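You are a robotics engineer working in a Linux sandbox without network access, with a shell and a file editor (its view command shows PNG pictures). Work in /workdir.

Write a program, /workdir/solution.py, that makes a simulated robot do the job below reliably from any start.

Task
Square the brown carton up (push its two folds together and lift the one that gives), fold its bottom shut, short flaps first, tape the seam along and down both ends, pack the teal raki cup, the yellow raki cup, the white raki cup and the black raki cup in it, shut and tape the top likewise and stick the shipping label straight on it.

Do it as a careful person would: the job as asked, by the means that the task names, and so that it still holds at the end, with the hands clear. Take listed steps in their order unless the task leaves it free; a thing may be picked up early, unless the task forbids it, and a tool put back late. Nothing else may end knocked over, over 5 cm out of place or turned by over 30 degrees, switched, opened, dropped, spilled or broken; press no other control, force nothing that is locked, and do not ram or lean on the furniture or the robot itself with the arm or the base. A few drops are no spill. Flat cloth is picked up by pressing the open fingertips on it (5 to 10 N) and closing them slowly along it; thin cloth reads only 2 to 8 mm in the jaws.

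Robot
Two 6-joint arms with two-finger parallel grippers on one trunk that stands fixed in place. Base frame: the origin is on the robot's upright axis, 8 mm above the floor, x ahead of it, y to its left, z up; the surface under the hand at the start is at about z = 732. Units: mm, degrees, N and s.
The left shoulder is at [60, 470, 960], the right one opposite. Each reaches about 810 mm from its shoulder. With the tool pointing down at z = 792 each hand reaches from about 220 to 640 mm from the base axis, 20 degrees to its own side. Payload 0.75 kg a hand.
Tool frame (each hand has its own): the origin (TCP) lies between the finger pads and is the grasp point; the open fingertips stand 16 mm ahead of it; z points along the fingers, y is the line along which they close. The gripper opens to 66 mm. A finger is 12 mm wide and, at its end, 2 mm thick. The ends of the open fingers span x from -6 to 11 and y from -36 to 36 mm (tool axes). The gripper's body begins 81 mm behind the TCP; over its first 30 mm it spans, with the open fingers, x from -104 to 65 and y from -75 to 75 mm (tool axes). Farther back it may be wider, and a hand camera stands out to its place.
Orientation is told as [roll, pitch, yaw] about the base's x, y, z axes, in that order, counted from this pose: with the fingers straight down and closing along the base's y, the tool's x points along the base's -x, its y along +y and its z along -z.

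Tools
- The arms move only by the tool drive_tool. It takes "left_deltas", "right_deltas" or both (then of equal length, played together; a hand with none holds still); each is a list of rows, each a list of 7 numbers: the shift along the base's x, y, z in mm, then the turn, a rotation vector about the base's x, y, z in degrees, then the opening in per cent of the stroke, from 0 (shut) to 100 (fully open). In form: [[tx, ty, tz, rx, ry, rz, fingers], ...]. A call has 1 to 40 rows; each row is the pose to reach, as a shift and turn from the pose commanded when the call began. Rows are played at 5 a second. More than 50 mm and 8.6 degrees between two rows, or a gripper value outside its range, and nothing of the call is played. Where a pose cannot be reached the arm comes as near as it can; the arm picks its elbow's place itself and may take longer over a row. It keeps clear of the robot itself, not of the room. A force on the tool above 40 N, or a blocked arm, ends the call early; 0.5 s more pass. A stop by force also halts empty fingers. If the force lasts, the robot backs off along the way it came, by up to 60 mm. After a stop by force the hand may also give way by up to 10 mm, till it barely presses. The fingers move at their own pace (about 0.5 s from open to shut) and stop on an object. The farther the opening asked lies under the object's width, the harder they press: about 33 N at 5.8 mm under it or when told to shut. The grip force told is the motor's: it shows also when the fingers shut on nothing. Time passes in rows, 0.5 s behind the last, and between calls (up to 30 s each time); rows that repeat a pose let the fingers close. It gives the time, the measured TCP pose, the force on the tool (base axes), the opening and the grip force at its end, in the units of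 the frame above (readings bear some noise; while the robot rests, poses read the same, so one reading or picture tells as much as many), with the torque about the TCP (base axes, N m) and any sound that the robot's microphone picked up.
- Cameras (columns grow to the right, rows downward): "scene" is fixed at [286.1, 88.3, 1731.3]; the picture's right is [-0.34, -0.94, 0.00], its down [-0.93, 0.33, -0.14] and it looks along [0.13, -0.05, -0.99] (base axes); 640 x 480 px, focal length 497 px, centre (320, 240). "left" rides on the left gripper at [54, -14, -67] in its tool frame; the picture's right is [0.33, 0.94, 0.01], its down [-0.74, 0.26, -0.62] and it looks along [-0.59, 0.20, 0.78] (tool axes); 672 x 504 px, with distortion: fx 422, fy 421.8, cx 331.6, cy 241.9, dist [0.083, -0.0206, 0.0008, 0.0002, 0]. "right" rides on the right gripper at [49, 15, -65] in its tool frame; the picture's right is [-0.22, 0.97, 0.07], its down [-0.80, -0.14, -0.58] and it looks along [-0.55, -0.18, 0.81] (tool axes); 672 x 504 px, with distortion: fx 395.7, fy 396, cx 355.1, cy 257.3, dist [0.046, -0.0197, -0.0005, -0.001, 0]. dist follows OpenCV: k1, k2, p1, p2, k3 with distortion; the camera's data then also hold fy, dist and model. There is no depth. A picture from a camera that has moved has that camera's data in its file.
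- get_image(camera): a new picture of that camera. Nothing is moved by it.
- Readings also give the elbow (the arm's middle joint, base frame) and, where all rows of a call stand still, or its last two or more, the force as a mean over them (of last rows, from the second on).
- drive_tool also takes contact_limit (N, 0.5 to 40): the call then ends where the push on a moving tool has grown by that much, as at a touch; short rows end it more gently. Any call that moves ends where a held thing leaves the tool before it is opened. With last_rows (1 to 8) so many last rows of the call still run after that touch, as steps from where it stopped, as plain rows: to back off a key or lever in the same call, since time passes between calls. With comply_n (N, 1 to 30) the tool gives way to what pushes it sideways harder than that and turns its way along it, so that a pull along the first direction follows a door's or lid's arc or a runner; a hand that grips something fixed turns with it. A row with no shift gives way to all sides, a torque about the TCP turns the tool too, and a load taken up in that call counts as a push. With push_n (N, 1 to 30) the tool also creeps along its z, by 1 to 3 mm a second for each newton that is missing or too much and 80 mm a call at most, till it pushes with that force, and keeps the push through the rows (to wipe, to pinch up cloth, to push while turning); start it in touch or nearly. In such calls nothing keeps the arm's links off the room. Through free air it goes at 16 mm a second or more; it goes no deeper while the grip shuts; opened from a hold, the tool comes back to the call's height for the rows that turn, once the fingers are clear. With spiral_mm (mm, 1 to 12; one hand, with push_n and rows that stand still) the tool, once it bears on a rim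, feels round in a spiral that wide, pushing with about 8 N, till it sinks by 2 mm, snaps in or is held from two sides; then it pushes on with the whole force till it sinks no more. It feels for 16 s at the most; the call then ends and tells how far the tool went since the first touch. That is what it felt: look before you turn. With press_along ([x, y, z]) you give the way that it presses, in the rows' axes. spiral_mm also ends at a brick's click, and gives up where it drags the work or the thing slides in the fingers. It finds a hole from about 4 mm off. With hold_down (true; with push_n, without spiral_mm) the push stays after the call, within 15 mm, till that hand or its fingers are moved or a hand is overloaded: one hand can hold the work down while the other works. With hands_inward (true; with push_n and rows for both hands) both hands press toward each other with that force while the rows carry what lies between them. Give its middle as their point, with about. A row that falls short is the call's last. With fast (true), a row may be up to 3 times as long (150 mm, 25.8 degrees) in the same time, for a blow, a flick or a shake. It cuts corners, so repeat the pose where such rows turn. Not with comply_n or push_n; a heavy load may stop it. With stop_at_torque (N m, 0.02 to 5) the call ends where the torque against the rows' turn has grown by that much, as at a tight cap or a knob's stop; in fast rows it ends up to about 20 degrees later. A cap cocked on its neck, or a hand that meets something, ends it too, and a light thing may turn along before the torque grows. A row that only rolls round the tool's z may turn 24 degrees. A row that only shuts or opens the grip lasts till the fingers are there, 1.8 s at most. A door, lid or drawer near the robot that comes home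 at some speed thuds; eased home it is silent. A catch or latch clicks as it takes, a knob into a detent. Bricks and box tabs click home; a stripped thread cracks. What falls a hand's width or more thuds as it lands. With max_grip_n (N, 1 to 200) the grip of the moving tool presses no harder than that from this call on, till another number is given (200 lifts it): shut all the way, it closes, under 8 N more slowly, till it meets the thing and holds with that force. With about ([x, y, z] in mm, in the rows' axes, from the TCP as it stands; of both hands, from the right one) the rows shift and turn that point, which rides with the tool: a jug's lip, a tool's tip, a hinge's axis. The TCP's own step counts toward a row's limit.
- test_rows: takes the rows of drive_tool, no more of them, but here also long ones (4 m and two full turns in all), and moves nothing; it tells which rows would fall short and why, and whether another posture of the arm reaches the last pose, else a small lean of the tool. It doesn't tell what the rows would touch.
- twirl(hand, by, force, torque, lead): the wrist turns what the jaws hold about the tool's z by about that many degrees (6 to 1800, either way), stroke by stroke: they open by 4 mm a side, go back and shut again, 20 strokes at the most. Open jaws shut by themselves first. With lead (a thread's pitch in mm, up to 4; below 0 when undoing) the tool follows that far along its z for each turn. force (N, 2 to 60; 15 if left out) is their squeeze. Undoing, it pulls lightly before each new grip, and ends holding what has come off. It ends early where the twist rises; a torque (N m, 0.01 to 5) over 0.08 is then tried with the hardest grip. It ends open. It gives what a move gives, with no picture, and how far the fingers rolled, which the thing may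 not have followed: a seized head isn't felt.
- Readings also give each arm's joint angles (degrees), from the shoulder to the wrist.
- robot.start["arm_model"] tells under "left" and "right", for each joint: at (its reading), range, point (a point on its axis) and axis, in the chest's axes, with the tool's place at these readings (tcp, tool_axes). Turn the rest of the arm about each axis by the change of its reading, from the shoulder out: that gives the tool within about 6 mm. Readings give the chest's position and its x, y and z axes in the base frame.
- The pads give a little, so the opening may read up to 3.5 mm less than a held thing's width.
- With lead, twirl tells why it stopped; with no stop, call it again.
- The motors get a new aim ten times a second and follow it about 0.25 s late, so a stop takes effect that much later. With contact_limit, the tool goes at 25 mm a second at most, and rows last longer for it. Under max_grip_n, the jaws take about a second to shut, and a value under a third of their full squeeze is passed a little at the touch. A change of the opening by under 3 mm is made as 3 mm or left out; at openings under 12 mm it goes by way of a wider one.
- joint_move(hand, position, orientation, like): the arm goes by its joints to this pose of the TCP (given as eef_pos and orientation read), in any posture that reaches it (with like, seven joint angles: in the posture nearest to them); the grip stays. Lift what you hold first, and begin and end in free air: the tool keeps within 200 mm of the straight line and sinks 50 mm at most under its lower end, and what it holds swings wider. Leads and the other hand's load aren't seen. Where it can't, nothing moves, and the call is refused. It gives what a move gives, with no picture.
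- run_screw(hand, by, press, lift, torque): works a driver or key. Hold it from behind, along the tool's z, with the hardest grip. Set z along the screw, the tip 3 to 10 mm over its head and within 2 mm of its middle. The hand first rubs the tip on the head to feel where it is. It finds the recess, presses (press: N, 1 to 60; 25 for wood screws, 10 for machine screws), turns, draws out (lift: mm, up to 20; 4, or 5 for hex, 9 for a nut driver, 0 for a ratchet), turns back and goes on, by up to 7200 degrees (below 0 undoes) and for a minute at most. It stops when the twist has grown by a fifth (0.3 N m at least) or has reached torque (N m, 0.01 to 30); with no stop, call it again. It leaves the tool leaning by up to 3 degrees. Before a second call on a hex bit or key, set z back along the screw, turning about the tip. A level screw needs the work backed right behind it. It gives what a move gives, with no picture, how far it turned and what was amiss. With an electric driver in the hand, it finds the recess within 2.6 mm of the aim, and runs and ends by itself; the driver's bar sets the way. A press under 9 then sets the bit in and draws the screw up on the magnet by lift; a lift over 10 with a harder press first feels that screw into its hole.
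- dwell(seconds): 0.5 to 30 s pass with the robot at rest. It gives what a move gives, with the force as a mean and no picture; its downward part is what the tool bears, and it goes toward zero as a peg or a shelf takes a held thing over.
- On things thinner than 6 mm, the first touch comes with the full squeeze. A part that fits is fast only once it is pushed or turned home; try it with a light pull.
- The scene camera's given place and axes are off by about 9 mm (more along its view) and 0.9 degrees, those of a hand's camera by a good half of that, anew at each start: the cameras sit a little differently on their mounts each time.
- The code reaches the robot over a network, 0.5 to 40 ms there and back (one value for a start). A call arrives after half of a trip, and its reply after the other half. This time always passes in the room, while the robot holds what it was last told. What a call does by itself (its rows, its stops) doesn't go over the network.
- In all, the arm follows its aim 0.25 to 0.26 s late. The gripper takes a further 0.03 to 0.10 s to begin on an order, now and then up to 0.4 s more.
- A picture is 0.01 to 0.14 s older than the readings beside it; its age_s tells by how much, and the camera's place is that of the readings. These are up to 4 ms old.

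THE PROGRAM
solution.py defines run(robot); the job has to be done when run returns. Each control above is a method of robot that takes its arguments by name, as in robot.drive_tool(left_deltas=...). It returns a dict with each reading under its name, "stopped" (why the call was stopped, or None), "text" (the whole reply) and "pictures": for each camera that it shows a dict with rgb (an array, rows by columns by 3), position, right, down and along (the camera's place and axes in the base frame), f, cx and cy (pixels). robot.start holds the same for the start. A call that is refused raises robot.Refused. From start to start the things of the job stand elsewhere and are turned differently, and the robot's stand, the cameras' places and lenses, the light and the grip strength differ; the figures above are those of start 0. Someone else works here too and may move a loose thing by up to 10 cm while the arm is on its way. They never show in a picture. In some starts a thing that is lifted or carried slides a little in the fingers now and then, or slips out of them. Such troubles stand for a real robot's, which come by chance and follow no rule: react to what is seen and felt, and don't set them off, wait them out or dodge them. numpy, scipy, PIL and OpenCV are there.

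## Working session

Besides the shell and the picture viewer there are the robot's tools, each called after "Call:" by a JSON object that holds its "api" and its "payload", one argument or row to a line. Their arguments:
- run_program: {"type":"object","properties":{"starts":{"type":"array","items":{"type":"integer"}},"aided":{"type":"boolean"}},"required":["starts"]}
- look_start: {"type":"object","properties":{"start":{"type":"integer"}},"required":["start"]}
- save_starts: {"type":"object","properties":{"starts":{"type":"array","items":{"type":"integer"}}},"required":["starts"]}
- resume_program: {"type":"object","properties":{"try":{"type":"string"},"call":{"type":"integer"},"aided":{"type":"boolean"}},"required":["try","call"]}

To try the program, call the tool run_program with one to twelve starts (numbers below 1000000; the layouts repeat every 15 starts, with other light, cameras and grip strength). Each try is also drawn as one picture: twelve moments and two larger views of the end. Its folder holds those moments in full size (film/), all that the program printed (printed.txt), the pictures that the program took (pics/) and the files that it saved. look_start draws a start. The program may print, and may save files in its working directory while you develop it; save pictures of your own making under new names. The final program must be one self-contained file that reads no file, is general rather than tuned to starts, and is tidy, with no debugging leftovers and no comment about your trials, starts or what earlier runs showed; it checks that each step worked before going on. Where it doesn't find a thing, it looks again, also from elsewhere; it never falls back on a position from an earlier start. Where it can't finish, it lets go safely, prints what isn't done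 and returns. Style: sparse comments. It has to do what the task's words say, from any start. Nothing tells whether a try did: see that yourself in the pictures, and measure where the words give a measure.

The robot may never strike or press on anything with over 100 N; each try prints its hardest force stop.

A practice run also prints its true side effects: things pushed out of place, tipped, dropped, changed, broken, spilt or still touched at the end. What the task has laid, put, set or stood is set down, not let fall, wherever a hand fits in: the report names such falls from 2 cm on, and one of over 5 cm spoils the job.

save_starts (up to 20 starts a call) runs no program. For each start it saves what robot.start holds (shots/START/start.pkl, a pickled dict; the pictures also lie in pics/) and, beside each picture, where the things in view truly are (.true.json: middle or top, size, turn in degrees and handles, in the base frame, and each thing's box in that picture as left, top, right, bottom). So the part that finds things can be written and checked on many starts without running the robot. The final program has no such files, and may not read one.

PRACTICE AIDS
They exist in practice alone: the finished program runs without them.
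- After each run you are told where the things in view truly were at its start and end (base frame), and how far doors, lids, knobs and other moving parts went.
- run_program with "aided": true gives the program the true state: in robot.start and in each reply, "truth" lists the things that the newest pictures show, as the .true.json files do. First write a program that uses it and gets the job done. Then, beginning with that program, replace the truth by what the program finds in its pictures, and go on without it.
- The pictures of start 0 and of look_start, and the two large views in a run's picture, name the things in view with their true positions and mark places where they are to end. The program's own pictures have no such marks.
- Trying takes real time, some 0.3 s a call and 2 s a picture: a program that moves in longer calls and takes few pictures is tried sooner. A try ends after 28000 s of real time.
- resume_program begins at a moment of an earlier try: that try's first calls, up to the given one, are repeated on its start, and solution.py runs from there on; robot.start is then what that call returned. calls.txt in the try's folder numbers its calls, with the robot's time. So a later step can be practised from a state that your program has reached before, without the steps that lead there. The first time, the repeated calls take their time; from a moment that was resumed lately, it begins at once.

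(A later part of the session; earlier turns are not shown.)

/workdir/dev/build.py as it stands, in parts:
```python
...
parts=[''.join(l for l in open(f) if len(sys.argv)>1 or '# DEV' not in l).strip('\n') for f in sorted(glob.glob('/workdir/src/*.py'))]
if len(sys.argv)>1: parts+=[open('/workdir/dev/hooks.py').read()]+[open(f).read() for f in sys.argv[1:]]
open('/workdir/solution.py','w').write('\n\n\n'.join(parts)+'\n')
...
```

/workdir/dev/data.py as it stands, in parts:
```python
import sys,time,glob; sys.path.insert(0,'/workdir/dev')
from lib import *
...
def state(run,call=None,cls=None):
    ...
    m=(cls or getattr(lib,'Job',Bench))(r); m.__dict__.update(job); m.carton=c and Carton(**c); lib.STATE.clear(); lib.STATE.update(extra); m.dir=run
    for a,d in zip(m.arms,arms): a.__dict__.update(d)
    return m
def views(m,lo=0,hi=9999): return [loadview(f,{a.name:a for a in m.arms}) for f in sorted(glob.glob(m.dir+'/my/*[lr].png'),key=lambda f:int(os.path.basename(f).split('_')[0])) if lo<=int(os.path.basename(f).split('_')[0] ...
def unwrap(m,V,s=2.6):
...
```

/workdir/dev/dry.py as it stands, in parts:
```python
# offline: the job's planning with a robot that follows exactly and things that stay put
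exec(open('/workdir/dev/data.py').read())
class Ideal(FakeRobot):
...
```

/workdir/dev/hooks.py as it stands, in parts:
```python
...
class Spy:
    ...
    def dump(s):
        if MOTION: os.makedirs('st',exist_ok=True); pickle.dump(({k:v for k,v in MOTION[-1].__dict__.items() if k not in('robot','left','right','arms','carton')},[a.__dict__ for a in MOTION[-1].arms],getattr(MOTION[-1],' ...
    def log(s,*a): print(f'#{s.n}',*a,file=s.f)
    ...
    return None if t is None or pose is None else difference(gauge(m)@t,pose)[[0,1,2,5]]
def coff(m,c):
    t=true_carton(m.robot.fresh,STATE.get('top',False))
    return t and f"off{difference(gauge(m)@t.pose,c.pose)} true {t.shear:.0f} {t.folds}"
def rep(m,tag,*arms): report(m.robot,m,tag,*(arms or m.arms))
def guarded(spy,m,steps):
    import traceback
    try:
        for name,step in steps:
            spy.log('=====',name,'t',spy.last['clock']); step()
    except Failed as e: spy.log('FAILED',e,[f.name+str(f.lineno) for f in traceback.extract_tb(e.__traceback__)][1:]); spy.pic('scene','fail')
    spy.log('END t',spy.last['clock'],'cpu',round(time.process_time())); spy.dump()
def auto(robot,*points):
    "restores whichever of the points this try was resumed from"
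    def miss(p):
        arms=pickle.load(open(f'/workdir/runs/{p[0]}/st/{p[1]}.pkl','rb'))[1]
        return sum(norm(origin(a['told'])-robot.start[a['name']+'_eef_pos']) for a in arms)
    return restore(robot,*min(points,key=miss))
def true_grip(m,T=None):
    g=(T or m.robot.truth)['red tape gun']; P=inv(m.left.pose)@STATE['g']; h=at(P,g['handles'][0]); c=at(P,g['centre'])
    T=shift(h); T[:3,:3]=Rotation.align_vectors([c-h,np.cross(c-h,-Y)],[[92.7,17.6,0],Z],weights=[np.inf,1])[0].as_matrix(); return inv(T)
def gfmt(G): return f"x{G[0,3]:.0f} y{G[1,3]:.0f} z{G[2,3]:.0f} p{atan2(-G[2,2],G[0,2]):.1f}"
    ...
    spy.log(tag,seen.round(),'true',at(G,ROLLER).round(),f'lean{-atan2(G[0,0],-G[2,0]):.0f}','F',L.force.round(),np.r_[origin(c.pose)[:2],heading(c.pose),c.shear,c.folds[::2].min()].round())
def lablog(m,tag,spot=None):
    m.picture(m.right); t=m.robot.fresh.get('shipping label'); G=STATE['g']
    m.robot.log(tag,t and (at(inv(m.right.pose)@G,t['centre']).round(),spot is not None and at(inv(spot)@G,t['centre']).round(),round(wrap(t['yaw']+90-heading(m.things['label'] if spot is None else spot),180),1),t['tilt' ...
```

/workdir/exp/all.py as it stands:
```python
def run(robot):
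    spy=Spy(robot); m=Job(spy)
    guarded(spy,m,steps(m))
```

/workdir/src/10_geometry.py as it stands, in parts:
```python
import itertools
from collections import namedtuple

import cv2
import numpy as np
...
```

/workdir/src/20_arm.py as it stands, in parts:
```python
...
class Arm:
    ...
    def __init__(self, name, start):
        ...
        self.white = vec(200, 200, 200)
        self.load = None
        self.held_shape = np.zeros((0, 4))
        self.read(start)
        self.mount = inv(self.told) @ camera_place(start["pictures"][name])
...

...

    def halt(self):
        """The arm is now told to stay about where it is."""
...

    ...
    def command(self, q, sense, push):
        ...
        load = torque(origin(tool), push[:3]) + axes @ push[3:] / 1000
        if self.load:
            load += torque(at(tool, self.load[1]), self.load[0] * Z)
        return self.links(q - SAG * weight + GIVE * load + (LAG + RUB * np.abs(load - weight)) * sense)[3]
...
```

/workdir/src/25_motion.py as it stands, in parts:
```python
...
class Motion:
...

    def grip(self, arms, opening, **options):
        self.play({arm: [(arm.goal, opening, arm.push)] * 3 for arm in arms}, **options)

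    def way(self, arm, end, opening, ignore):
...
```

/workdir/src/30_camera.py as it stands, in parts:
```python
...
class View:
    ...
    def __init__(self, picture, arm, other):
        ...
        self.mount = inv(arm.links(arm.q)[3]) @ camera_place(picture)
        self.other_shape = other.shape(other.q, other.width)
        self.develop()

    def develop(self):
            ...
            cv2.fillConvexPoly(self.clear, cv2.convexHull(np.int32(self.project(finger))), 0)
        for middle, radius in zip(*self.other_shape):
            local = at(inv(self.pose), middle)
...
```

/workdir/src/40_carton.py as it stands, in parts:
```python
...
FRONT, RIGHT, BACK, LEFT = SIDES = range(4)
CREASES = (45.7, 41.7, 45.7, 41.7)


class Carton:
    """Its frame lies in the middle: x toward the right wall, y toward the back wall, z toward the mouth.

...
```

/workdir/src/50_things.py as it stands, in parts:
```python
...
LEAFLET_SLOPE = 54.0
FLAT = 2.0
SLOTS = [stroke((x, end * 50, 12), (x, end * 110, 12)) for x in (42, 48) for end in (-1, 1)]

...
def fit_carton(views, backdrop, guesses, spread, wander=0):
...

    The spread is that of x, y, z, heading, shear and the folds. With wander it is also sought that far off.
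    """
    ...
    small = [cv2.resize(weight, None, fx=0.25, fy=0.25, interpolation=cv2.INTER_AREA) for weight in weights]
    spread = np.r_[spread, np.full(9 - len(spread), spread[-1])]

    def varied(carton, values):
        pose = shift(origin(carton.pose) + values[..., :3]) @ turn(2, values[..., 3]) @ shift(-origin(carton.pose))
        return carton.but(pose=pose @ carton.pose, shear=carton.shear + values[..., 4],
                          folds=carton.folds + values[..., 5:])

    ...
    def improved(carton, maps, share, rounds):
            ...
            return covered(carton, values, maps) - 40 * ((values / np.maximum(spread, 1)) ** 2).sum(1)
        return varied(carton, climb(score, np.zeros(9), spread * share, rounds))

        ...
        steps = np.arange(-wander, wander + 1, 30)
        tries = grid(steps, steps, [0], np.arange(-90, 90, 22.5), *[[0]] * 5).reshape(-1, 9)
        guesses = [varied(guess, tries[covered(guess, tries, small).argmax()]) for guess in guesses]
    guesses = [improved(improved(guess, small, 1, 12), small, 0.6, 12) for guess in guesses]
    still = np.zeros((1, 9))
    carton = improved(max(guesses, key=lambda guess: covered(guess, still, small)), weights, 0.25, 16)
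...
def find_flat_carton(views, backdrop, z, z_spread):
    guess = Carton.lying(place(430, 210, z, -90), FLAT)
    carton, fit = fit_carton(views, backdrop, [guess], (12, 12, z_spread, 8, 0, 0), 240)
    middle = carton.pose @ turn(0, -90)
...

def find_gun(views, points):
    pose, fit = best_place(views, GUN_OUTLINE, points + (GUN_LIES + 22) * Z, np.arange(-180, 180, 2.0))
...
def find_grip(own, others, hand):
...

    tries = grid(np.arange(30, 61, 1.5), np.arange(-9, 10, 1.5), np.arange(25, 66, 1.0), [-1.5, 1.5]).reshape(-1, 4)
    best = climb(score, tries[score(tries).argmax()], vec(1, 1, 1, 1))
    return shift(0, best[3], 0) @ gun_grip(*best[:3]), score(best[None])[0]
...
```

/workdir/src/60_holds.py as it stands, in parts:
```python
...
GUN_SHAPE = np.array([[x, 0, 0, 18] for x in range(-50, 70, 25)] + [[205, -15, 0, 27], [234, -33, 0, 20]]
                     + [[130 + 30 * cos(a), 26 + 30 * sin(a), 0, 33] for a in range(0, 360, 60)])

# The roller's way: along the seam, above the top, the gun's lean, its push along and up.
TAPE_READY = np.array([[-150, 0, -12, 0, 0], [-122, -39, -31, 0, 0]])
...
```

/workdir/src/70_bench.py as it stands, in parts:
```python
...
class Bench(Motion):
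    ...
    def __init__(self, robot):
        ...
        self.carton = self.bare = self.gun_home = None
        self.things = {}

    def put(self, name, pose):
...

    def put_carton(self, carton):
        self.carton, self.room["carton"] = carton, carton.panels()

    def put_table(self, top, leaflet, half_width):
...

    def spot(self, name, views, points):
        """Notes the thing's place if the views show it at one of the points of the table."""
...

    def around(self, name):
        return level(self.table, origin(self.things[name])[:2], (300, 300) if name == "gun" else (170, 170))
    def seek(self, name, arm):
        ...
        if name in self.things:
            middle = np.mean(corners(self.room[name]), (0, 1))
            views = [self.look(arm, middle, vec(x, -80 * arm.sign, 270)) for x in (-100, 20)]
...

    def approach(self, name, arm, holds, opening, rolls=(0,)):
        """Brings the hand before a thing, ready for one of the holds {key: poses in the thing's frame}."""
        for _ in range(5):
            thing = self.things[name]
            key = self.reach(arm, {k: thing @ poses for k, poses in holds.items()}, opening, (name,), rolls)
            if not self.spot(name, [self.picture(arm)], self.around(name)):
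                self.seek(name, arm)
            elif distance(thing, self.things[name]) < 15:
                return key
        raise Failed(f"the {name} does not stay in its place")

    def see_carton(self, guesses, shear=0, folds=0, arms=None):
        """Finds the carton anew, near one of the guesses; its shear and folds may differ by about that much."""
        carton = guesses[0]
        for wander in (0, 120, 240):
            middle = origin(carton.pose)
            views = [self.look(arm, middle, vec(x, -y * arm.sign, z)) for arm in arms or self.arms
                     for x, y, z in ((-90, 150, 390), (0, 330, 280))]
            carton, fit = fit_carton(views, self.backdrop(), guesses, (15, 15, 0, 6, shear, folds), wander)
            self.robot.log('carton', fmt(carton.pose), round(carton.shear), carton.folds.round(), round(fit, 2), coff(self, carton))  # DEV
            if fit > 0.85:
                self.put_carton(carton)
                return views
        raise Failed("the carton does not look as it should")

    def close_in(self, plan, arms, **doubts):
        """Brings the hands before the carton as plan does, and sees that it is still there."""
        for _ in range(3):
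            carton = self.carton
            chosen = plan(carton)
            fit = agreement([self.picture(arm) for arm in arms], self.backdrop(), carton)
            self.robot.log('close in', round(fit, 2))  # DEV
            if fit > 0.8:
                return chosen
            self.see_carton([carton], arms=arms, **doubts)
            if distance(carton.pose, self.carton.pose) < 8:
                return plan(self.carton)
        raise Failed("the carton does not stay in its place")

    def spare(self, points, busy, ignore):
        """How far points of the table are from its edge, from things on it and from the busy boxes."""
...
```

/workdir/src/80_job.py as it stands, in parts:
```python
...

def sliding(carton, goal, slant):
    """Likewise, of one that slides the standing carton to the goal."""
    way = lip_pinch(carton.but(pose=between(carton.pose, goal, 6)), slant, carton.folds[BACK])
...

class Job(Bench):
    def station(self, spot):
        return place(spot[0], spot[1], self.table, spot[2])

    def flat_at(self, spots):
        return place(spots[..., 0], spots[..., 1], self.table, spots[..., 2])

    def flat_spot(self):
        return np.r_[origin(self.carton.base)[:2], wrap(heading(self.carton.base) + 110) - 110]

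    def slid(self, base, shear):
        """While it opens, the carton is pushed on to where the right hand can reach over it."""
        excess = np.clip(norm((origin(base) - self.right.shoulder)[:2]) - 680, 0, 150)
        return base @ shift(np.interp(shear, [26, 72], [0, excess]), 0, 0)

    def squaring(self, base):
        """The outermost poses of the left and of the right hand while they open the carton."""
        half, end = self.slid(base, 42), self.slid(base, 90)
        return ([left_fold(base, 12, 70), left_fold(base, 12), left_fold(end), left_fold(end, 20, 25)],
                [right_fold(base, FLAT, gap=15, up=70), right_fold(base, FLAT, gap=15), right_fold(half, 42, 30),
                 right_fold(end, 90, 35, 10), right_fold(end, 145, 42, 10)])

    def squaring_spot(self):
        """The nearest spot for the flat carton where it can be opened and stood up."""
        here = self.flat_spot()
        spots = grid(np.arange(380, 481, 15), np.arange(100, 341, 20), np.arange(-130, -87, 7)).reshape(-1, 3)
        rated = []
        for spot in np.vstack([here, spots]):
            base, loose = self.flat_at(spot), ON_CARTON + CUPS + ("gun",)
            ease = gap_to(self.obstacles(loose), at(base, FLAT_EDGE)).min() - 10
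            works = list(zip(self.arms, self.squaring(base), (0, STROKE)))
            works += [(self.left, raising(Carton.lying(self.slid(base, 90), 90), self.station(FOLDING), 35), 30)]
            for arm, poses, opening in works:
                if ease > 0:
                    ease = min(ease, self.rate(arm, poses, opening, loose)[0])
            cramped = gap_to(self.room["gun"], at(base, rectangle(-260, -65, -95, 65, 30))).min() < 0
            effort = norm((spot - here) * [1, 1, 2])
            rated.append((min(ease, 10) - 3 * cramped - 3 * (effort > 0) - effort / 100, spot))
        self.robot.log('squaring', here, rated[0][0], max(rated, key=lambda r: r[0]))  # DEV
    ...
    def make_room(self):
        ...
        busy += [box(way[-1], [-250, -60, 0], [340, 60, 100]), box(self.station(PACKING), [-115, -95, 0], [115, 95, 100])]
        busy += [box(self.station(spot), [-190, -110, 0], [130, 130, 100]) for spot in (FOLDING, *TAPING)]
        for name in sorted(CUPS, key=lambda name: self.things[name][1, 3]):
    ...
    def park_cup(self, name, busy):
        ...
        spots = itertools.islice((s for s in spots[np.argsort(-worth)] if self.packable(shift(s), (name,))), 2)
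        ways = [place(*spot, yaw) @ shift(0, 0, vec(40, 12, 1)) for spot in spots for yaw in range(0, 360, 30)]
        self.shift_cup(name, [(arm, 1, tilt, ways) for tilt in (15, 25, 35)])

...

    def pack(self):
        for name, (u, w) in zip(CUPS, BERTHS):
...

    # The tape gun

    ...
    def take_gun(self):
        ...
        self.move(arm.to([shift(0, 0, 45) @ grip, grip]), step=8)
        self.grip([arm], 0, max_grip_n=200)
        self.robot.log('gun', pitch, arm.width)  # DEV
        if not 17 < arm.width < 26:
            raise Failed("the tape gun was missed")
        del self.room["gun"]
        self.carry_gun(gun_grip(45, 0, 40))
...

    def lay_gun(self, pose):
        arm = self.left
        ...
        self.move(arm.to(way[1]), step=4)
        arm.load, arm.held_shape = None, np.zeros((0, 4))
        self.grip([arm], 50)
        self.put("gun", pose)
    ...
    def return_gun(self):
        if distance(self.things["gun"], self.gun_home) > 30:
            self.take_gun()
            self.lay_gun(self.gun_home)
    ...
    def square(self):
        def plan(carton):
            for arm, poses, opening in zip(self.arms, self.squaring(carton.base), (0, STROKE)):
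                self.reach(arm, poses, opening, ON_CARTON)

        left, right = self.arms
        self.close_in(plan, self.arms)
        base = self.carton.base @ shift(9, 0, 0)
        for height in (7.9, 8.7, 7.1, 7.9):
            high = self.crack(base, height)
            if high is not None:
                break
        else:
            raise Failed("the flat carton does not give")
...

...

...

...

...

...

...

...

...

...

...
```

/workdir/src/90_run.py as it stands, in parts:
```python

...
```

View /workdir/view/a.png

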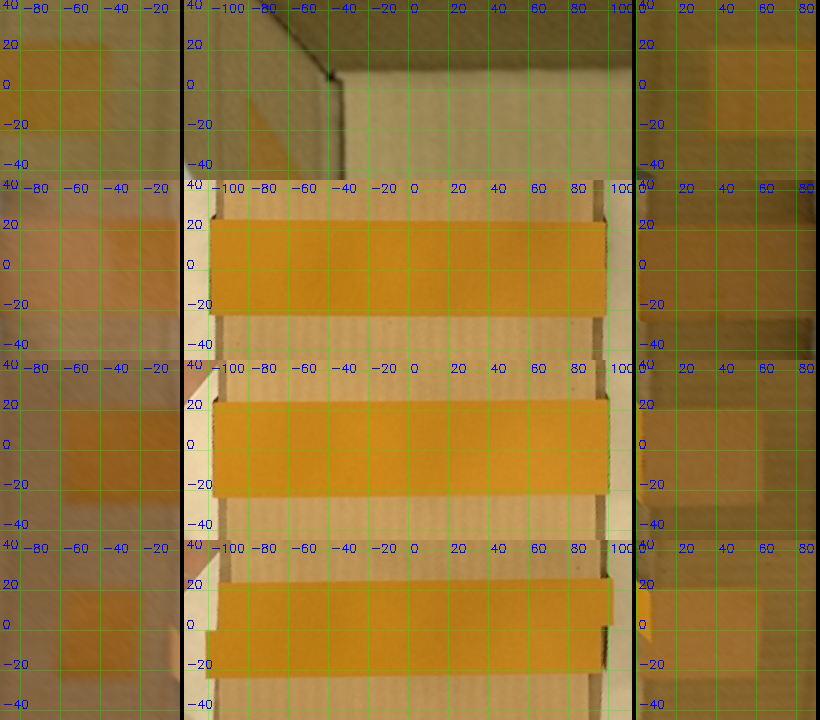

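```bash
cd /workdir && cp -r src old/src_091 && cat > /tmp/e.py <<'E'
import sys; sys.path.insert(0,'/workdir/dev')
from ed import *
sub('src/10_geometry.py',("from collections import namedtuple\n","from collections import namedtuple\nfrom contextlib import suppress\n"))
sub('src/20_arm.py',("""        self.load = None
        self.held_shape = np.zeros((0, 4))
        self.read(start)""","""        self.hold(None)
        self.read(start)"""),
("""    def halt(self):""",'''    def hold(self, name, grip=np.eye(4), balls=(), weight=0, middle=(0, 0, 0)):
        """Notes what the hand holds; the grip, the balls of its shape and its middle are in the thing's frame."""
        balls = np.reshape(balls, (-1, 4))
        self.held, self.grip = name, grip
        self.held_shape = np.c_[at(inv(grip), balls[:, :3]), balls[:, 3]]
        self.load = (weight, at(inv(grip), middle))

    def halt(self):'''),
("""        if self.load:
            load += torque(at(tool, self.load[1]), self.load[0] * Z)""","""        load += torque(at(tool, self.load[1]), self.load[0] * Z)"""))
sub('src/30_camera.py',("        self.other_shape = other.shape(other.q, other.width)\n",
"""        self.balls = [*zip(*other.shape(other.q, other.width)),
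                      *zip(at(arm.pose, arm.held_shape[:, :3]), arm.held_shape[:, 3])]
"""),("in zip(*self.other_shape):","in self.balls:"))
sub('src/25_motion.py',("""    def grip(self, arms, opening, **options):
        self.play({arm: [(arm.goal, opening, arm.push)] * 3 for arm in arms}, **options)
""",'''    def open(self, arm, opening, **options):
        self.play({arm: [(arm.goal, opening, arm.push)] * 3}, **options)

    def grasp(self, arm, what, least, most, force=200):
        self.open(arm, 0, max_grip_n=force)
        self.robot.log('grasp', what, arm.name, arm.width)  # DEV
        if not least <= arm.width <= most:
            raise Failed(f"the {arm.name} hand missed the {what}")

    def back_off(self, arm):
        """Lets go of a flap and draws the hand back from whatever it touches."""
        if self.clearance(arm, arm.goal, arm.width) < 20:
            self.move(arm.to(arm.pose), step=10)
            if not arm.held and arm.width > arm.opening + 1:
                self.open(arm, min(arm.width + 18, STROKE))
            ways = [arm.target @ shift(0, 0, -70), shift(0, 0, 30) @ arm.target @ shift(0, 0, -40), shift(0, 0, 60) @ arm.target]
            self.move(arm.to(max(ways, key=lambda pose: min(arm.margin(arm.ik(pose)), 1))), step=8)
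'''))
sub('src/40_carton.py',("CREASES = (45.7, 41.7, 45.7, 41.7)\n","""CREASES = (45.7, 41.7, 45.7, 41.7)
FLAT = 2.0
# The folds to which the flaps spring back: the short ones creased, then the front one, then all.
CREASED, HALF_SHUT, SHUT = (0, 56, 0, 56), (41, 87, 5, 87), (48, 87, 48, 87)
"""))
sub('src/50_things.py',("FLAT = 2.0\n",""),
("    The spread is that of x, y, z, heading, shear and the folds. With wander it is also sought that far off.","    The spread is that of x, y, z, heading and shear. With wander it is also sought that far off."),
("    spread = np.r_[spread, np.full(9 - len(spread), spread[-1])]\n",""),
("""        return carton.but(pose=pose @ carton.pose, shear=carton.shear + values[..., 4],
                          folds=carton.folds + values[..., 5:])""","""        loose = carton.shear > FLAT and not carton.sealed
        return carton.but(pose=pose @ carton.pose, shear=carton.shear + loose * values[..., 4])"""),
("np.zeros(9), spread * share","np.zeros(5), share * vec(*spread)"),("*[[0]] * 5).reshape(-1, 9)","[0]).reshape(-1, 5)"),("np.zeros((1, 9))","np.zeros((1, 5))"),
("(12, 12, z_spread, 8, 0, 0)","(12, 12, z_spread, 8, 0)"),
("""    tries = grid(np.arange(30, 61, 1.5), np.arange(-9, 10, 1.5), np.arange(25, 66, 1.0), [-1.5, 1.5]).reshape(-1, 4)
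""","""    for view in (own, *others):
        view.balls = []
        view.develop()
    tries = grid(np.arange(20, 61, 1.5), np.arange(-9, 10, 1.5), np.arange(22, 66, 1.0), [-3, 0]).reshape(-1, 4)
"""),
("def find_gun(views, points):",'''def taped(views, carton):
    """Whether tape, which is redder than card, shows all along the top seam and down both ends."""
    seam = seam_of(carton)
    faces = [(seam @ shift((LENGTH / 2 + CARD) * end, 0, 0) @ turn(1, 90 * end), end * vec(10, 20, 30)) for end in (-1, 1)]
    for face, places in faces + [(seam, range(-85, 86, 17))]:
        view = max(views, key=lambda view: unit(origin(view.pose) - origin(face)) @ face[:3, 2])
        for s in places:
            on, beside = [colour_at([view], at(face, vec(s, y, 0))) for y in (np.r_[-14:15], np.r_[-55:-38, 38:55])]
            STATE.setdefault('red', []).append(round(100 * on[0] / on[1] / beside[0] * beside[1]) if on[0] + beside[0] > 0 else 0)  # DEV
            if on[0] / on[1] < 1.06 * beside[0] / beside[1]:
                return False
    return True


def find_gun(views, points):'''))

sub('src/70_bench.py',("        self.things = {}\n","        self.things, self.guesses = {}, []\n"),
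("""    def put_carton(self, carton):
        self.carton, self.room["carton"] = carton, carton.panels()
""",'''    def put_carton(self, carton, *others):
        """Notes how the carton should be now, and how else it may be."""
        self.carton, self.guesses, self.room["carton"] = carton, [carton, *others], carton.panels()
'''))
cut('src/70_bench.py',"    def spot(self, name, views, points):","    def around(self",'''    def find(self, name, views, points):
        """The thing's pose at one of the points of the table, and how well the views show it."""
        if name == "gun":
            return find_gun(views, points)
        if name == "label":
            return find_label(views, points + LABEL_LIES * Z)
        return find_cup(views, points, name, self.room["gun"] + self.room["label"] + self.room["leaflet"])

    def spot(self, name, views, points, within=np.inf):
        """Notes the thing's place if the views show it, no farther than within from where it was."""
        pose, fit = self.find(name, views, points)
        self.robot.log('spot', name, len(views), fmt(pose), round(fit, 2), off(self, name, pose))  # DEV
        found = fit > 0.2 and distance(self.things.get(name, pose), pose) < within
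        if found:
            self.put(name, pose)
        return found

''')
cut('src/70_bench.py',"    def approach(self","    def spare(self",'''    def approach(self, name, arm, holds, opening, rolls=(0,)):
        """Brings the hand before a thing, ready for one of the holds {key: poses in the thing's frame}."""
        def come():
            return self.reach(arm, {k: self.things[name] @ poses for k, poses in holds.items()}, opening, (name,), rolls)

        for _ in range(4):
            thing, key = self.things[name], come()
            if self.spot(name, [self.picture(arm)], self.around(name), 12):
                return key
            self.seek(name, arm)
            if distance(thing, self.things[name]) < 12:
                return come()
        raise Failed(f"the {name} does not stay in its place")

    def see_carton(self, arms=None):
        """Finds the carton anew, near one of the guesses."""
        arms = arms or [arm for arm in self.arms if not arm.held]
        carton = self.carton
        for wander in (0, 120, 240):
            middle = origin(carton.pose)
            views = [self.look(arm, middle, vec(x, -y * arm.sign, z)) for arm in arms
                     for x, y, z in ((-90, 150, 390), (0, 330, 280))]
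            carton, fit = fit_carton(views, self.backdrop(), self.guesses, (15, 15, 0, 6, 5), wander)
            self.robot.log('carton', fmt(carton.pose), round(carton.shear), carton.folds.round(), round(fit, 2), coff(self, carton))  # DEV
            if fit > 0.85:
                self.put_carton(carton)
                return views
        raise Failed("the carton does not look as it should")

    def close_in(self, plan, arms):
        """Brings the hands before the carton as plan does, and sees that it is still there."""
        for _ in range(3):
            carton = self.carton
            chosen = plan(carton)
            fit = agreement([self.picture(arm) for arm in arms], self.backdrop(), carton)
            self.robot.log('close in', round(fit, 2))  # DEV
            if fit > 0.8:
                return chosen
            self.see_carton()
            if distance(carton.pose, self.carton.pose) < 8:
                return plan(self.carton)
        raise Failed("the carton does not stay in its place")

''')

J='src/80_job.py'
sub(J,("class Job(Bench):\n",'''class Job(Bench):
    def attempt(self, step, *details):
        """Does a step; after a mishap it lets go, looks how things are now and takes the step up from there."""
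        for tries in range(4):
            try:
                if tries and self.carton:
                    self.take_stock()
                return step(*details)
            except (Failed, self.robot.Refused) as failure:
                retried(self, failure)  # DEV
                self.let_go()
                if tries == 3:
                    raise

    def let_go(self):
        """Puts down what the hands still hold and takes them clear."""
        for arm in self.arms:
            if arm.held and arm.held != "label" and arm.width < 1.5:
                self.lost.append(arm.held)
                arm.hold(None)
            with suppress(Failed, self.robot.Refused):
                self.back_off(arm)
        for arm in self.arms[::-1]:
            with suppress(Failed, self.robot.Refused):
                if arm.held == "gun":
                    self.lay_gun(self.things["gun"])
                elif arm.held in CUPS:
                    self.set_cup(arm, self.cup_way(arm, down_to(origin(self.things[arm.held]))))
                if not arm.held:
                    self.rest(arm)

    def take_stock(self):
        self.see_carton()
        while self.lost:
            self.seek(self.lost[-1], self.left if self.lost[-1] == "gun" else self.right)
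            self.lost.pop()

'''),
("def sliding(carton",'''def down_to(*spots):
    """The ways of a cup down to spots on the table."""
    return [place(*spot, yaw) @ shift(0, 0, vec(40, 12, 1)) for spot in spots for yaw in range(0, 360, 30)]


def sliding(carton'''),('"""Likewise, of one that slides the standing carton to the goal."""','"""The poses of a hand that comes to the standing carton\'s flap (three) and slides the carton to the goal."""'),
("""    def squaring(self, base):""","""    def squaring(self, base, shear=FLAT):"""),
("""[right_fold(base, FLAT, gap=15, up=70), right_fold(base, FLAT, gap=15), right_fold(half, 42, 30),""","""[right_fold(base, shear, gap=15, up=70), right_fold(base, shear, gap=15), right_fold(half, 42, 30),"""),
("[-190, -110, 0], [130, 130, 100]","[-210, -110, 0], [130, 130, 100]"),
)
sub('src/70_bench.py',("self.things, self.guesses = {}, []","self.things, self.guesses, self.lost = {}, [], []"),
("middle = np.mean(corners(self.room[name]), (0, 1))","middle = at(self.things[name], [120, 10, 0] if name == \"gun\" else [0, 0, 20])"))
cut(J,"        ways = [place(*spot, yaw) @ shift(0, 0, vec(40, 12, 1)) for spot in spots for yaw in range(0, 360, 30)]\n        self.shift_cup","    # The tape gun",'''        ways = down_to(*spots)
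        self.take_cup(name, [(arm, 1, tilt, ways) for tilt in (15, 25, 35)])
        self.set_cup(arm, self.cup_way(arm, ways))

    def take_cup(self, name, plans):
        """Lifts a cup by the easiest of the plans (arm, side, tilt, ways down to its new place); returns the arm."""
        def holds(grip):
            return {yaw: turn(2, yaw) @ shift(0, 0, vec(60, 0)) @ grip for yaw in range(0, 360, 20)}

        def ease(plan):
            arm, side, tilt, ways = plan
            grip = cup_pinch(side, tilt)
            picks = [self.things[name] @ poses for poses in holds(grip).values()]
            return min(8, *(max([self.rate(arm, poses, 30, (name, "arm"), (0,))[0] for poses in choices], default=-99)
                            for choices in (picks, [way @ grip for way in ways])))

        arm, side, tilt, _ = max(plans, key=ease)
        grip = cup_pinch(side, tilt)
        self.rest(self.other(arm))
        yaw = self.approach(name, arm, holds(grip), 30)
        pinch = self.things[name] @ turn(2, yaw) @ grip
        self.move(arm.to([shift(0, 0, 30) @ pinch, pinch]), step=6)
        self.grasp(arm, name + " cup", 2.5, 9, 15)
        arm.hold(name, grip, CUP_SHAPE)
        del self.room[name]
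        self.move(arm.to(shift(0, 0, 40) @ pinch), step=8)
        return arm

    def cup_way(self, arm, ways):
        return ways[self.reach(arm, {k: way @ arm.grip for k, way in enumerate(ways)}, 0, ("table", "carton"), (0,), 4)]

    def set_cup(self, arm, way):
        name, poses = arm.held, way @ arm.grip
        self.move(arm.to(poses[1:-1]), step=10)
        self.move(arm.to(poses[-1]), step=3)
        if arm.width < 1.5:
            raise Failed(f"the {name} cup has slipped")
        self.open(arm, min(arm.width + 18, STROKE))
        arm.hold(None)
        self.put(name, shift(origin(way[-1])))
        self.move(arm.to(shift(0, 0, 20) @ poses[-2::-1]), step=10)

    def packed(self):
        """The cups in the carton, each with the place of its middle there."""
        places = {name: at(inv(self.carton.pose) @ self.things[name], [0, 0, 25]) for name in CUPS}
        return {name: place for name, place in places.items() if (np.abs(place[:2]) < [LENGTH / 2, WIDTH / 2]).all()}

    def pack(self, name):
        self.set_up(PACKING)
        if name in self.berths:
            return
        u, w = max(BERTHS, key=lambda b: min([50] + [norm(taken[:2] - vec(34, 30) * b) for taken in self.berths.values()]))
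        arm = self.take_cup(name, [(arm, u * w, 15, [cup_berth(self.carton, u, w)]) for arm in self.arms[::-1]])
        self.set_cup(arm, self.close_in(lambda carton: self.cup_way(arm, [cup_berth(carton, u, w)]), [arm]))
        floor = level(self.table + 2 * CARD, origin(self.things[name])[:2], (60, 60))
        if not self.spot(name, [self.picture(arm)], floor, 20):
            self.robot.log('UNSEEN', name)  # DEV
        self.berths[name] = at(inv(self.carton.pose), origin(self.things[name]))
        del self.room[name]
        t = self.robot.truth.get(name + ' raki cup'); t and self.robot.log('packed', at(inv(self.carton.pose) @ STATE['g'], t['centre']), t['tilt'])  # DEV

''')
cut(J,"    def packed(self):","    def pack(self")
sub('src/70_bench.py',("self.things, self.guesses, self.lost = {}, [], []","self.things, self.berths, self.guesses, self.lost = {}, {}, [], []"))
cut(J,"        self.grip([arm], 0, max_grip_n=200)\n        self.robot.log('gun'","    def lay_gun",'''        self.grasp(arm, "tape gun", 17, 26)
        del self.room["gun"]
        self.carry_gun(gun_grip(45, 0, 40))
        self.move(arm.to(shift(0, 0, 2 * pitch + 10) @ grip), step=6)

    def carry_gun(self, grip):
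        self.left.hold("gun", grip, GUN_SHAPE, 4, [114, 15, -2])

''')
sub(J,("""        arm.load, arm.held_shape = None, np.zeros((0, 4))
        self.grip([arm], 50)""","""        arm.hold(None)
        self.open(arm, 50)"""),
("""        if distance(self.things["gun"], self.gun_home) > 30:
""","""        free = (gap_to(self.room["carton"], at(self.gun_home, GUN_SHAPE[:, :3])) > GUN_SHAPE[:, 3]).all()
        self.seek("gun", self.left)
        if free and distance(self.things["gun"], self.gun_home) > 30:
"""),
("""self.squaring(carton.base), (0, STROKE)):
                self.reach""","""self.squaring(carton.base, carton.shear), (0, STROKE)):
                self.reach"""),
("""        self.close_in(plan, self.arms)
        base = self.carton.base @ shift(9, 0, 0)
        for height in (7.9, 8.7, 7.1, 7.9):
            high = self.crack(base, height)
            if high is not None:
                break
        else:
            raise Failed("the flat carton does not give")
        for shear, force in ((32, 7), (42, 5.5), (56, 4), (72, 3.5)):
            self.squeeze(base, shear, force, high)
""","""        if self.carton.shear == FLAT:
            self.make_room()
        self.close_in(plan, self.arms)
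        base, high = self.carton.base @ shift(9, 0, 0), -3
        if self.carton.shear == FLAT:
            tries = (self.crack(base, height) for height in (7.9, 8.7, 7.1))
            high = next((high for high in tries if high is not None), None)
        if high is None:
            raise Failed("the flat carton does not give")
        self.guesses += [Carton.lying(self.slid(base, 60), shear) for shear in (25, 50, 80)]
        for shear, force in ((32, 7), (42, 5.5), (56, 4), (72, 3.5)):
            self.squeeze(base, max(shear, self.carton.shear), force if shear > self.carton.shear + 25 else 2, high)
"""),
("""        self.put_carton(Carton.lying(base, 89))
        self.see_carton([self.carton], shear=8)
""","""        self.put_carton(Carton.lying(base, 89), *self.guesses)
        self.see_carton()
"""),
("            self.robot.log('far', self.robot.box()[1], right.force)  # DEV\n",""),
("            self.robot.log(shear, self.robot.box()[1], fmt(self.robot.box()[0]))  # DEV\n",""),
)
cut(J,"    def lead(self, ways):","    def lay_down",'''    def lead(self, ways, spot):
        """Takes the carton to the spot by its open back flap, along the easiest of ways(carton)."""
        def plan(carton):
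            options = ways(carton)
            return options[self.reach(arm, options, 30, ("carton", "arm"))]

        arm = self.left
        self.rest(self.right)
        way = self.close_in(plan, [arm])
        self.move(arm.to(way[1:3]), step=7)
        self.grasp(arm, "carton's flap", 1.2, 6)
        self.put_carton(self.standing(spot), self.carton)
        self.move(arm.to(way[3:-1]), step=7)
        self.move(arm.to(way[-1]), step=3)
        rep(self, 'down', arm)  # DEV
        self.open(arm, 24)
        self.move(arm.to(way[-1] @ shift(0, 0, -60)), step=10)
        self.see_carton()

    def standing(self, spot):
        return self.carton.but(pose=self.station(spot) @ shift(0, 0, self.carton.foot))

    def set_up(self, spot):
        """Has the carton stand square on the spot with its mouth up, however it is now."""
        for _ in range(6):
            mouth, goal = self.carton.pose[2, 2], self.standing(spot).pose
            if mouth < -0.5:
                self.lay_down()
            elif mouth < 0.5 and self.carton.shear < 75:
                self.square()
            elif mouth < 0.5:
                self.lead(lambda carton: {a: raising(carton, self.station(spot), a) for a in (30, 40, 15, 0)}, spot)
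            elif distance(self.carton.pose, goal) > 40:
                self.lead(lambda carton: {a: sliding(carton, goal, a) for a in (30, 15, 45)}, spot)
            else:
                return
        raise Failed("the carton does not stand where it should")

''')
sub(J,("""        STATE['top'] = True  # DEV
        self.put_carton(Carton(self.carton.pose @ turn(0, 180), 90, sealed=True))
        way, ways = self.close_in(plan, self.arms)
""","""        way, ways = self.close_in(plan, self.arms)
        self.put_carton(way.but(pose=way.pose[-1]), self.carton, self.standing(FOLDING))
"""),
("""        self.put_carton(way.but(pose=way.pose[-1]))
        self.see_carton([self.carton], shear=1, folds=3)
""",'''        self.see_carton()

    def turn_over(self):
        if not self.carton.sealed:
            STATE['top'] = True  # DEV
            self.put_carton(Carton(self.carton.pose @ turn(0, 180), 90, sealed=True))
        self.set_up(PACKING)

    def shut(self):
        if self.carton.folds[FRONT] < 30:
            self.set_up(FOLDING)
            self.crease_short_flaps()
            self.hold_short_flaps()
        if self.carton.folds[BACK] < 30:
            self.fold_long_flaps()
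        if self.carton.folds[BACK] < 30:
            raise Failed("the flaps do not stay folded")
'''),
("            rep(self, 'short')  # DEV\n",""),
("self.close_in(plan, self.arms, shear=3, folds=3)\n        carton = self.carton\n","self.close_in(plan, self.arms)\n        carton = self.carton\n        self.put_carton(carton.but(shear=89, folds=CREASED), carton)\n"),
("""        self.put_carton(carton.but(shear=90, folds=np.maximum(carton.folds, [-90, 56, -90, 56])))
""","""        self.see_carton()
        if self.carton.folds[LEFT] < 30:
            raise Failed("the short flaps do not bend")
"""))
cut(J,"    def hold_short_flaps","    def fold_long_flaps",'''    def hold_short_flaps(self):
        """Ends with the left hand on both of them."""
        def plan(carton):
            spans = [short_span(carton, fold) for fold in (56, 70, 85, 100)]
            holds = [short_hold(carton, fold) for fold in (56, 70, 85, 96)]
            self.reach(right, [short_hold(carton, 56, 15)] + holds, 60, ("carton", "arm"))
            self.reach(left, [shift(-40 * carton.pose[:3, 0]) @ short_span(carton, 56, 30)] + spans, STROKE, ("carton", "arm"))
            return carton, spans, holds

        left, right = self.arms
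        carton, spans, holds = self.close_in(plan, self.arms)
        self.move(right.to(holds, push=-4 * Z), step=4)
        self.move(left.to(short_span(carton, 56, 8)), step=8)
        self.move(left.to(spans, push=-2 * Z), step=4)
        self.move(left.to(spans[-1], push=-10 * Z))
        self.move(right.to(shift(along(carton.pose, [60, 0, 40])) @ right.target), step=10)
        rep(self, 'span')  # DEV
        self.put_carton(*[carton.but(folds=(0, a, 0, b)) for a, b in itertools.product((100, 56), repeat=2)])
        self.see_carton([right])
        self.guesses.append(carton)
        if self.carton.folds[[LEFT, RIGHT]].min() < 90:
            raise Failed("a short flap has sprung up")

''')
sub(J,("""            side, fold = sides[arm], carton.folds[sides[arm]]
""","""            side, fold = sides[arm], carton.folds[sides[arm]]
            folds = np.maximum(folds, fold)
"""),("long_pinch(carton, side, np.array(folds), slant),","long_pinch(carton, side, folds, slant),"),
("""            self.grip([arm], 0, max_grip_n=200)
            rep(self, f'pinch {slants[arm]}', arm)  # DEV
            if arm.width < 1.2:
                raise Failed("a long flap was missed")
""","""            self.grasp(arm, "long flap", 1.2, 6)
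"""),("35)}, 24, (","35)}, 30, ("),("            rep(self, f'long {folds[-1]}', arm)  # DEV\n",""),("            rep(self, 'off', arm)  # DEV\n",""),
("self.grip([arm], 20)","self.open(arm, 20)"),
("""        self.move(left.to(shift(0, 0, 100) @ left.target), step=6)
        self.move(left.to(shift(along(carton.pose, [-80, 0, 40])) @ left.target))
        self.put_carton(carton.but(folds=np.maximum(carton.folds, [40, 0, -90, 0])))
""","""        if left.push.any():
            self.move(left.to(shift(0, 0, 100) @ left.target), step=6)
            self.move(left.to(shift(along(carton.pose, [-80, 0, 40])) @ left.target))
        self.put_carton(*[shape.but(folds=folds) for folds in (HALF_SHUT, CREASED) for shape in (carton, turned)])
"""),
("        self.put_carton(turned.but(folds=(41, 90, 52, 90)))\n","        self.put_carton(*[turned.but(shear=90, folds=folds) for folds in (SHUT, HALF_SHUT, CREASED)])\n"),
("""        self.put_carton(turned.but(folds=(48, 87, 48, 87)))
        self.see_carton([self.carton], shear=2, folds=6)
""","        self.see_carton()\n"),
("""round(fit, 2), 'true', gfmt(true_grip(self)))  # DEV
""","""round(fit, 2), self.robot.truth and gfmt(true_grip(self)))  # DEV
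        if fit < 1.1:
            raise Failed("the tape gun sits badly in the hand")
"""),
("self.close_in(plan, [right], shear=1, folds=4)","self.close_in(plan, [right])"),
("        for w in TAPE_UP: roll(w)\n","        self.put_carton(self.carton, self.carton.but(folds=[90] * 4))\n        roll(TAPE_UP)\n"),
("        for w in TAPE_ON: roll(w, step=4)\n","        roll(TAPE_ON, step=4)\n"),
("""        cut = any("snap" in roll([110, -32, lean, -3, 0]) for lean in range(60, 19, -5))
""","""        for lean in range(60, 19, -5):
            if "snap" in roll([110, -32, lean, -3, 0]):
                break
"""),
("""        self.put_carton(self.carton.but(folds=[90] * 4))
        rep(self, 'taped', right)  # DEV
""",""),("        rep(self, 'lifted', right)  # DEV\n",""),
("""        self.see_carton([self.carton], shear=1, folds=4)
""","""        views = self.see_carton()
        STATE['red'] = []; taped(views, self.carton); self.robot.log('red', STATE['red'])  # DEV
        if self.carton.folds.min() < 85 or not taped(views, self.carton):
            raise Failed("the tape does not lie all along the seam")
"""),
("self.grip([arm], 0, max_grip_n=200)\n        lablog(self, 'pinched')  # DEV\n","self.open(arm, 0, max_grip_n=200)\n"),
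("""        arm.held_shape = np.array([[x, 0, z, 25] for x in (-20, 20) for z in (25, 60, 95)])
""","""        arm.hold("label", balls=LABEL_SHAPE)
"""),
("""        self.grip([right], 8)
        right.held_shape = np.zeros((0, 4))
""","""        self.open(right, 8)
        right.hold(None)
"""),
("""        lablog(self, 'over', spot)  # DEV
""","""        lablog(self, 'over', spot)  # DEV
        self.look(left, origin(spot) + 60 * Z, 240 * Z + 30 * spot[:3, 0])  # DEV
"""),("""        lablog(self, 'done', spot)  # DEV
""","""        lablog(self, 'done', spot)  # DEV
        self.look(left, origin(spot), 280 * Z)  # DEV
        self.look(left, origin(spot), vec(-90, 100, 280))  # DEV
"""))
sub('src/60_holds.py',("# The roller's way","CUP_SHAPE = [[0, 0, z, 25] for z in (17, 33)]\nLABEL_SHAPE = [[x, 0, z, 25] for x in (-20, 20) for z in (25, 60, 95)]\n\n# The roller's way"),("range(0, 360, 60)])\n\nCUP_SHAPE","range(0, 360, 60)])\nCUP_SHAPE"))
open('/workdir/src/90_run.py','w').write('''def steps(job):
    return [("look over the table", job.survey),
            ("square the carton up", job.set_up, FOLDING),
            ("fold its bottom shut", job.shut),
            ("tape its bottom", job.tape),
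            ("turn it over", job.turn_over),
            *[(f"pack the {name} cup", job.pack, name) for name in CUPS],
            ("fold its top shut", job.shut),
            ("tape its top", job.tape),
            ("stick the label on", job.stick_label),
            ("put the tape gun back", job.return_gun),
            ("take the hands away", job.rest)]


def run(robot):
    job = Job(robot)
    left = steps(job)
    try:
        while left:
            job.attempt(*left[0][1:])
            del left[0]
    except (Failed, robot.Refused) as failure:
        print(f"Stopped because {failure}. Not done:", ", ".join(step[0] for step in left))
''')
cut('dev/hooks.py',"def guarded(","def auto(",'''import traceback
SHORT='survey square shut tape turn teal yellow white black shut2 tape2 label home rest'.split()
def retried(m,e): m.robot.log('RETRY',e,[f.name+str(f.lineno) for f in traceback.extract_tb(e.__traceback__)][1:]); m.robot.pic('scene','fail')
def guarded(spy,m,todo):
    try:
        for name,*step in todo:
            spy.log('=====',name,'t',spy.last['clock']); m.attempt(*step)
    except (Failed,spy.Refused) as e: spy.log('FAILED',e)
    spy.log('END t',spy.last['clock'],'cpu',round(time.process_time())); spy.dump()
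def whole(spy,m,first='survey',last='rest'): guarded(spy,m,[(n,*s[1:]) for n,s in zip(SHORT,steps(m))][SHORT.index(first):SHORT.index(last)+1])
def upgrade(m):
    for a in m.arms:
        if a.load is None: a.load=(0,np.zeros(3))
    m.guesses=[Carton(**g) for g in m.guesses] or [m.carton]
''')
sub('dev/hooks.py',("({k:v for k,v in MOTION","({k:([vars(g) for g in v] if k=='guesses' else v) for k,v in MOTION"),
("    for a,d in zip(m.arms,arms): a.__dict__.update(d)\n","    for a,d in zip(m.arms,arms): a.__dict__.update(d)\n    upgrade(m)\n"),
("def lablog(m,tag,spot=None):\n","def lablog(m,tag,spot=None):\n    if not m.robot.truth: return\n"),
("def coff(m,c):\n","def coff(m,c):\n    if not m.robot.truth: return ''\n"))
sub('dev/data.py',("    for a,d in zip(m.arms,arms): a.__dict__.update(d)\n","    for a,d in zip(m.arms,arms): a.__dict__.update(d)\n    upgrade(m)\n"))
open('/workdir/exp/all.py','w').write("def run(robot):\n    spy=Spy(robot); whole(spy,Job(spy))\n")
E
python /tmp/e.py && grep -n 'self.grip(\|held_shape' src/*; python dev/build.py exp/all.py && ./p <<'E'
for run,lo,hi in (('091_start32',410,427),('090*',650,668),('084*',360,379),('082*',360,420)):
    m=state(run,hi); V=views(m,lo,hi+1)[-4:]; lib.STATE['red']=[]; print(run,taped(V,m.carton),lib.STATE['red'])
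# discrimination between guesses
def disc(run,n,gs):
    m=state(run,n); V=views(m,n-20,n)[-4:]; c=m.carton
    print(run,n,[round(fit_carton(V,m.backdrop(),[g],(15,15,0,6,5))[1],3) for g in gs(m,c)])
F=lambda m,c:[c.but(folds=f) for f in ((0,0,0,0),CREASED,HALF_SHUT,SHUT,[90]*4)]
for a in (('091_start32',278),('091_start32',343),('091_start34',226),('091_start34',291),('090*',581),('090*',668)): disc(*a,F)
def O(m,c):
    P=place(*origin(c.pose)[:2],m.table,heading(c.pose)); return [Carton(P@shift(0,0,h)@turn(0,a),90,sealed=c.sealed) for a,h in ((0,c.foot),(90,73.5),(180,116.4))]
for a in (('091_start32',453),('091_start32',479),('085*',412),('086*',411),('087*',412),('091_start30',223),('091_start30',250)): disc(*a,O)
E
```

```text
src/20_arm.py:63:        self.held_shape = np.c_[at(inv(grip), balls[:, :3]), balls[:, 3]]
src/20_arm.py:111:        hand = np.vstack([finger, finger * [1, -1, 1, 1], [54, 14 * self.sign, -75, 20], HAND_SHAPE, self.held_shape])
src/30_camera.py:18:                      *zip(at(arm.pose, arm.held_shape[:, :3]), arm.held_shape[:, 3])]
091_start32 True [121, 119, 116, 113, 113, 113, 119, 119, 119, 119, 119, 119, 119, 119, 119, 118, 118]
090* True [120, 119, 118, 112, 112, 111, 122, 121, 122, 123, 121, 120, 122, 122, 122, 120, 120]
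084* True [126, 125, 122, 108, 109, 108, 121, 121, 122, 122, 121, 122, 121, 120, 120, 119, 119]
082* False [100]
091_start32 278 [np.float64(0.931), np.float64(0.86), np.float64(0.818), np.float64(0.811), np.float64(0.84)]
091_start32 343 [np.float64(0.7), np.float64(0.759), np.float64(0.855), np.float64(0.961), np.float64(0.959)]
091_start34 226 [np.float64(0.894), np.float64(0.85), np.float64(0.811), np.float64(0.778), np.float64(0.807)]
091_start34 291 [np.float64(0.73), np.float64(0.776), np.float64(0.854), np.float64(0.951), np.float64(0.94)]
090* 581 [np.float64(0.724), np.float64(0.75), np.float64(0.814), np.float64(0.948), np.float64(0.935)]
090* 668 [np.float64(0.656), np.float64(0.737), np.float64(0.78), np.float64(0.918), np.float64(0.961)]
091_start32 453 [np.float64(0.899), np.float64(0.98), np.float64(0.9)]
091_start32 479 [np.float64(0.962), np.float64(0.906), np.float64(0.954)]
085* 412 [np.float64(0.921), np.float64(0.877), np.float64(0.928)]
086* 411 [np.float64(0.92), np.float64(0.877), np.float64(0.927)]
087* 412 [np.float64(0.896), np.float64(0.954), np.float64(0.899)]
091_start30 223 [np.float64(0.702), np.float64(0.941), np.float64(0.701)]
091_start30 250 [np.float64(0.904), np.float64(0.732), np.float64(0.905)]
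```

```bash
cd /workdir && python - <<'E'
import sys; sys.path.insert(0,'/workdir/dev')
from ed import *
sub('src/80_job.py',("way.but(pose=way.pose[-1]), self.carton, self.standing(FOLDING))","way.but(pose=way.pose[-1]), self.carton)"),
("""        if self.carton.folds.min() < 85 or not taped(views, self.carton):
""","""        done = taped(views, self.carton)
        self.put_carton(self.carton.but(folds=TAPED if done else SHUT))
        if not done:
"""),("self.put_carton(self.carton, self.carton.but(folds=[90] * 4))","self.put_carton(self.carton, self.carton.but(folds=TAPED))"))
sub('src/40_carton.py',("CREASED, HALF_SHUT, SHUT = (0, 56, 0, 56), (41, 87, 5, 87), (48, 87, 48, 87)","CREASED, HALF_SHUT, SHUT, TAPED = (0, 56, 0, 56), (41, 87, 5, 87), (48, 87, 48, 87), (90, 90, 90, 90)"))
sub('src/50_things.py',("< 1.06 * beside","< 1.045 * beside"))
sub('src/70_bench.py',("            if fit > 0.85:\n                self.put_carton(carton)","            if fit > 0.82:\n                self.put_carton(carton)"))
E
python dev/build.py exp/all.py; df -h /workdir | tail -1; nproc
```

```text
/dev/vda        252G  4.1G   78G   5% /
2
```

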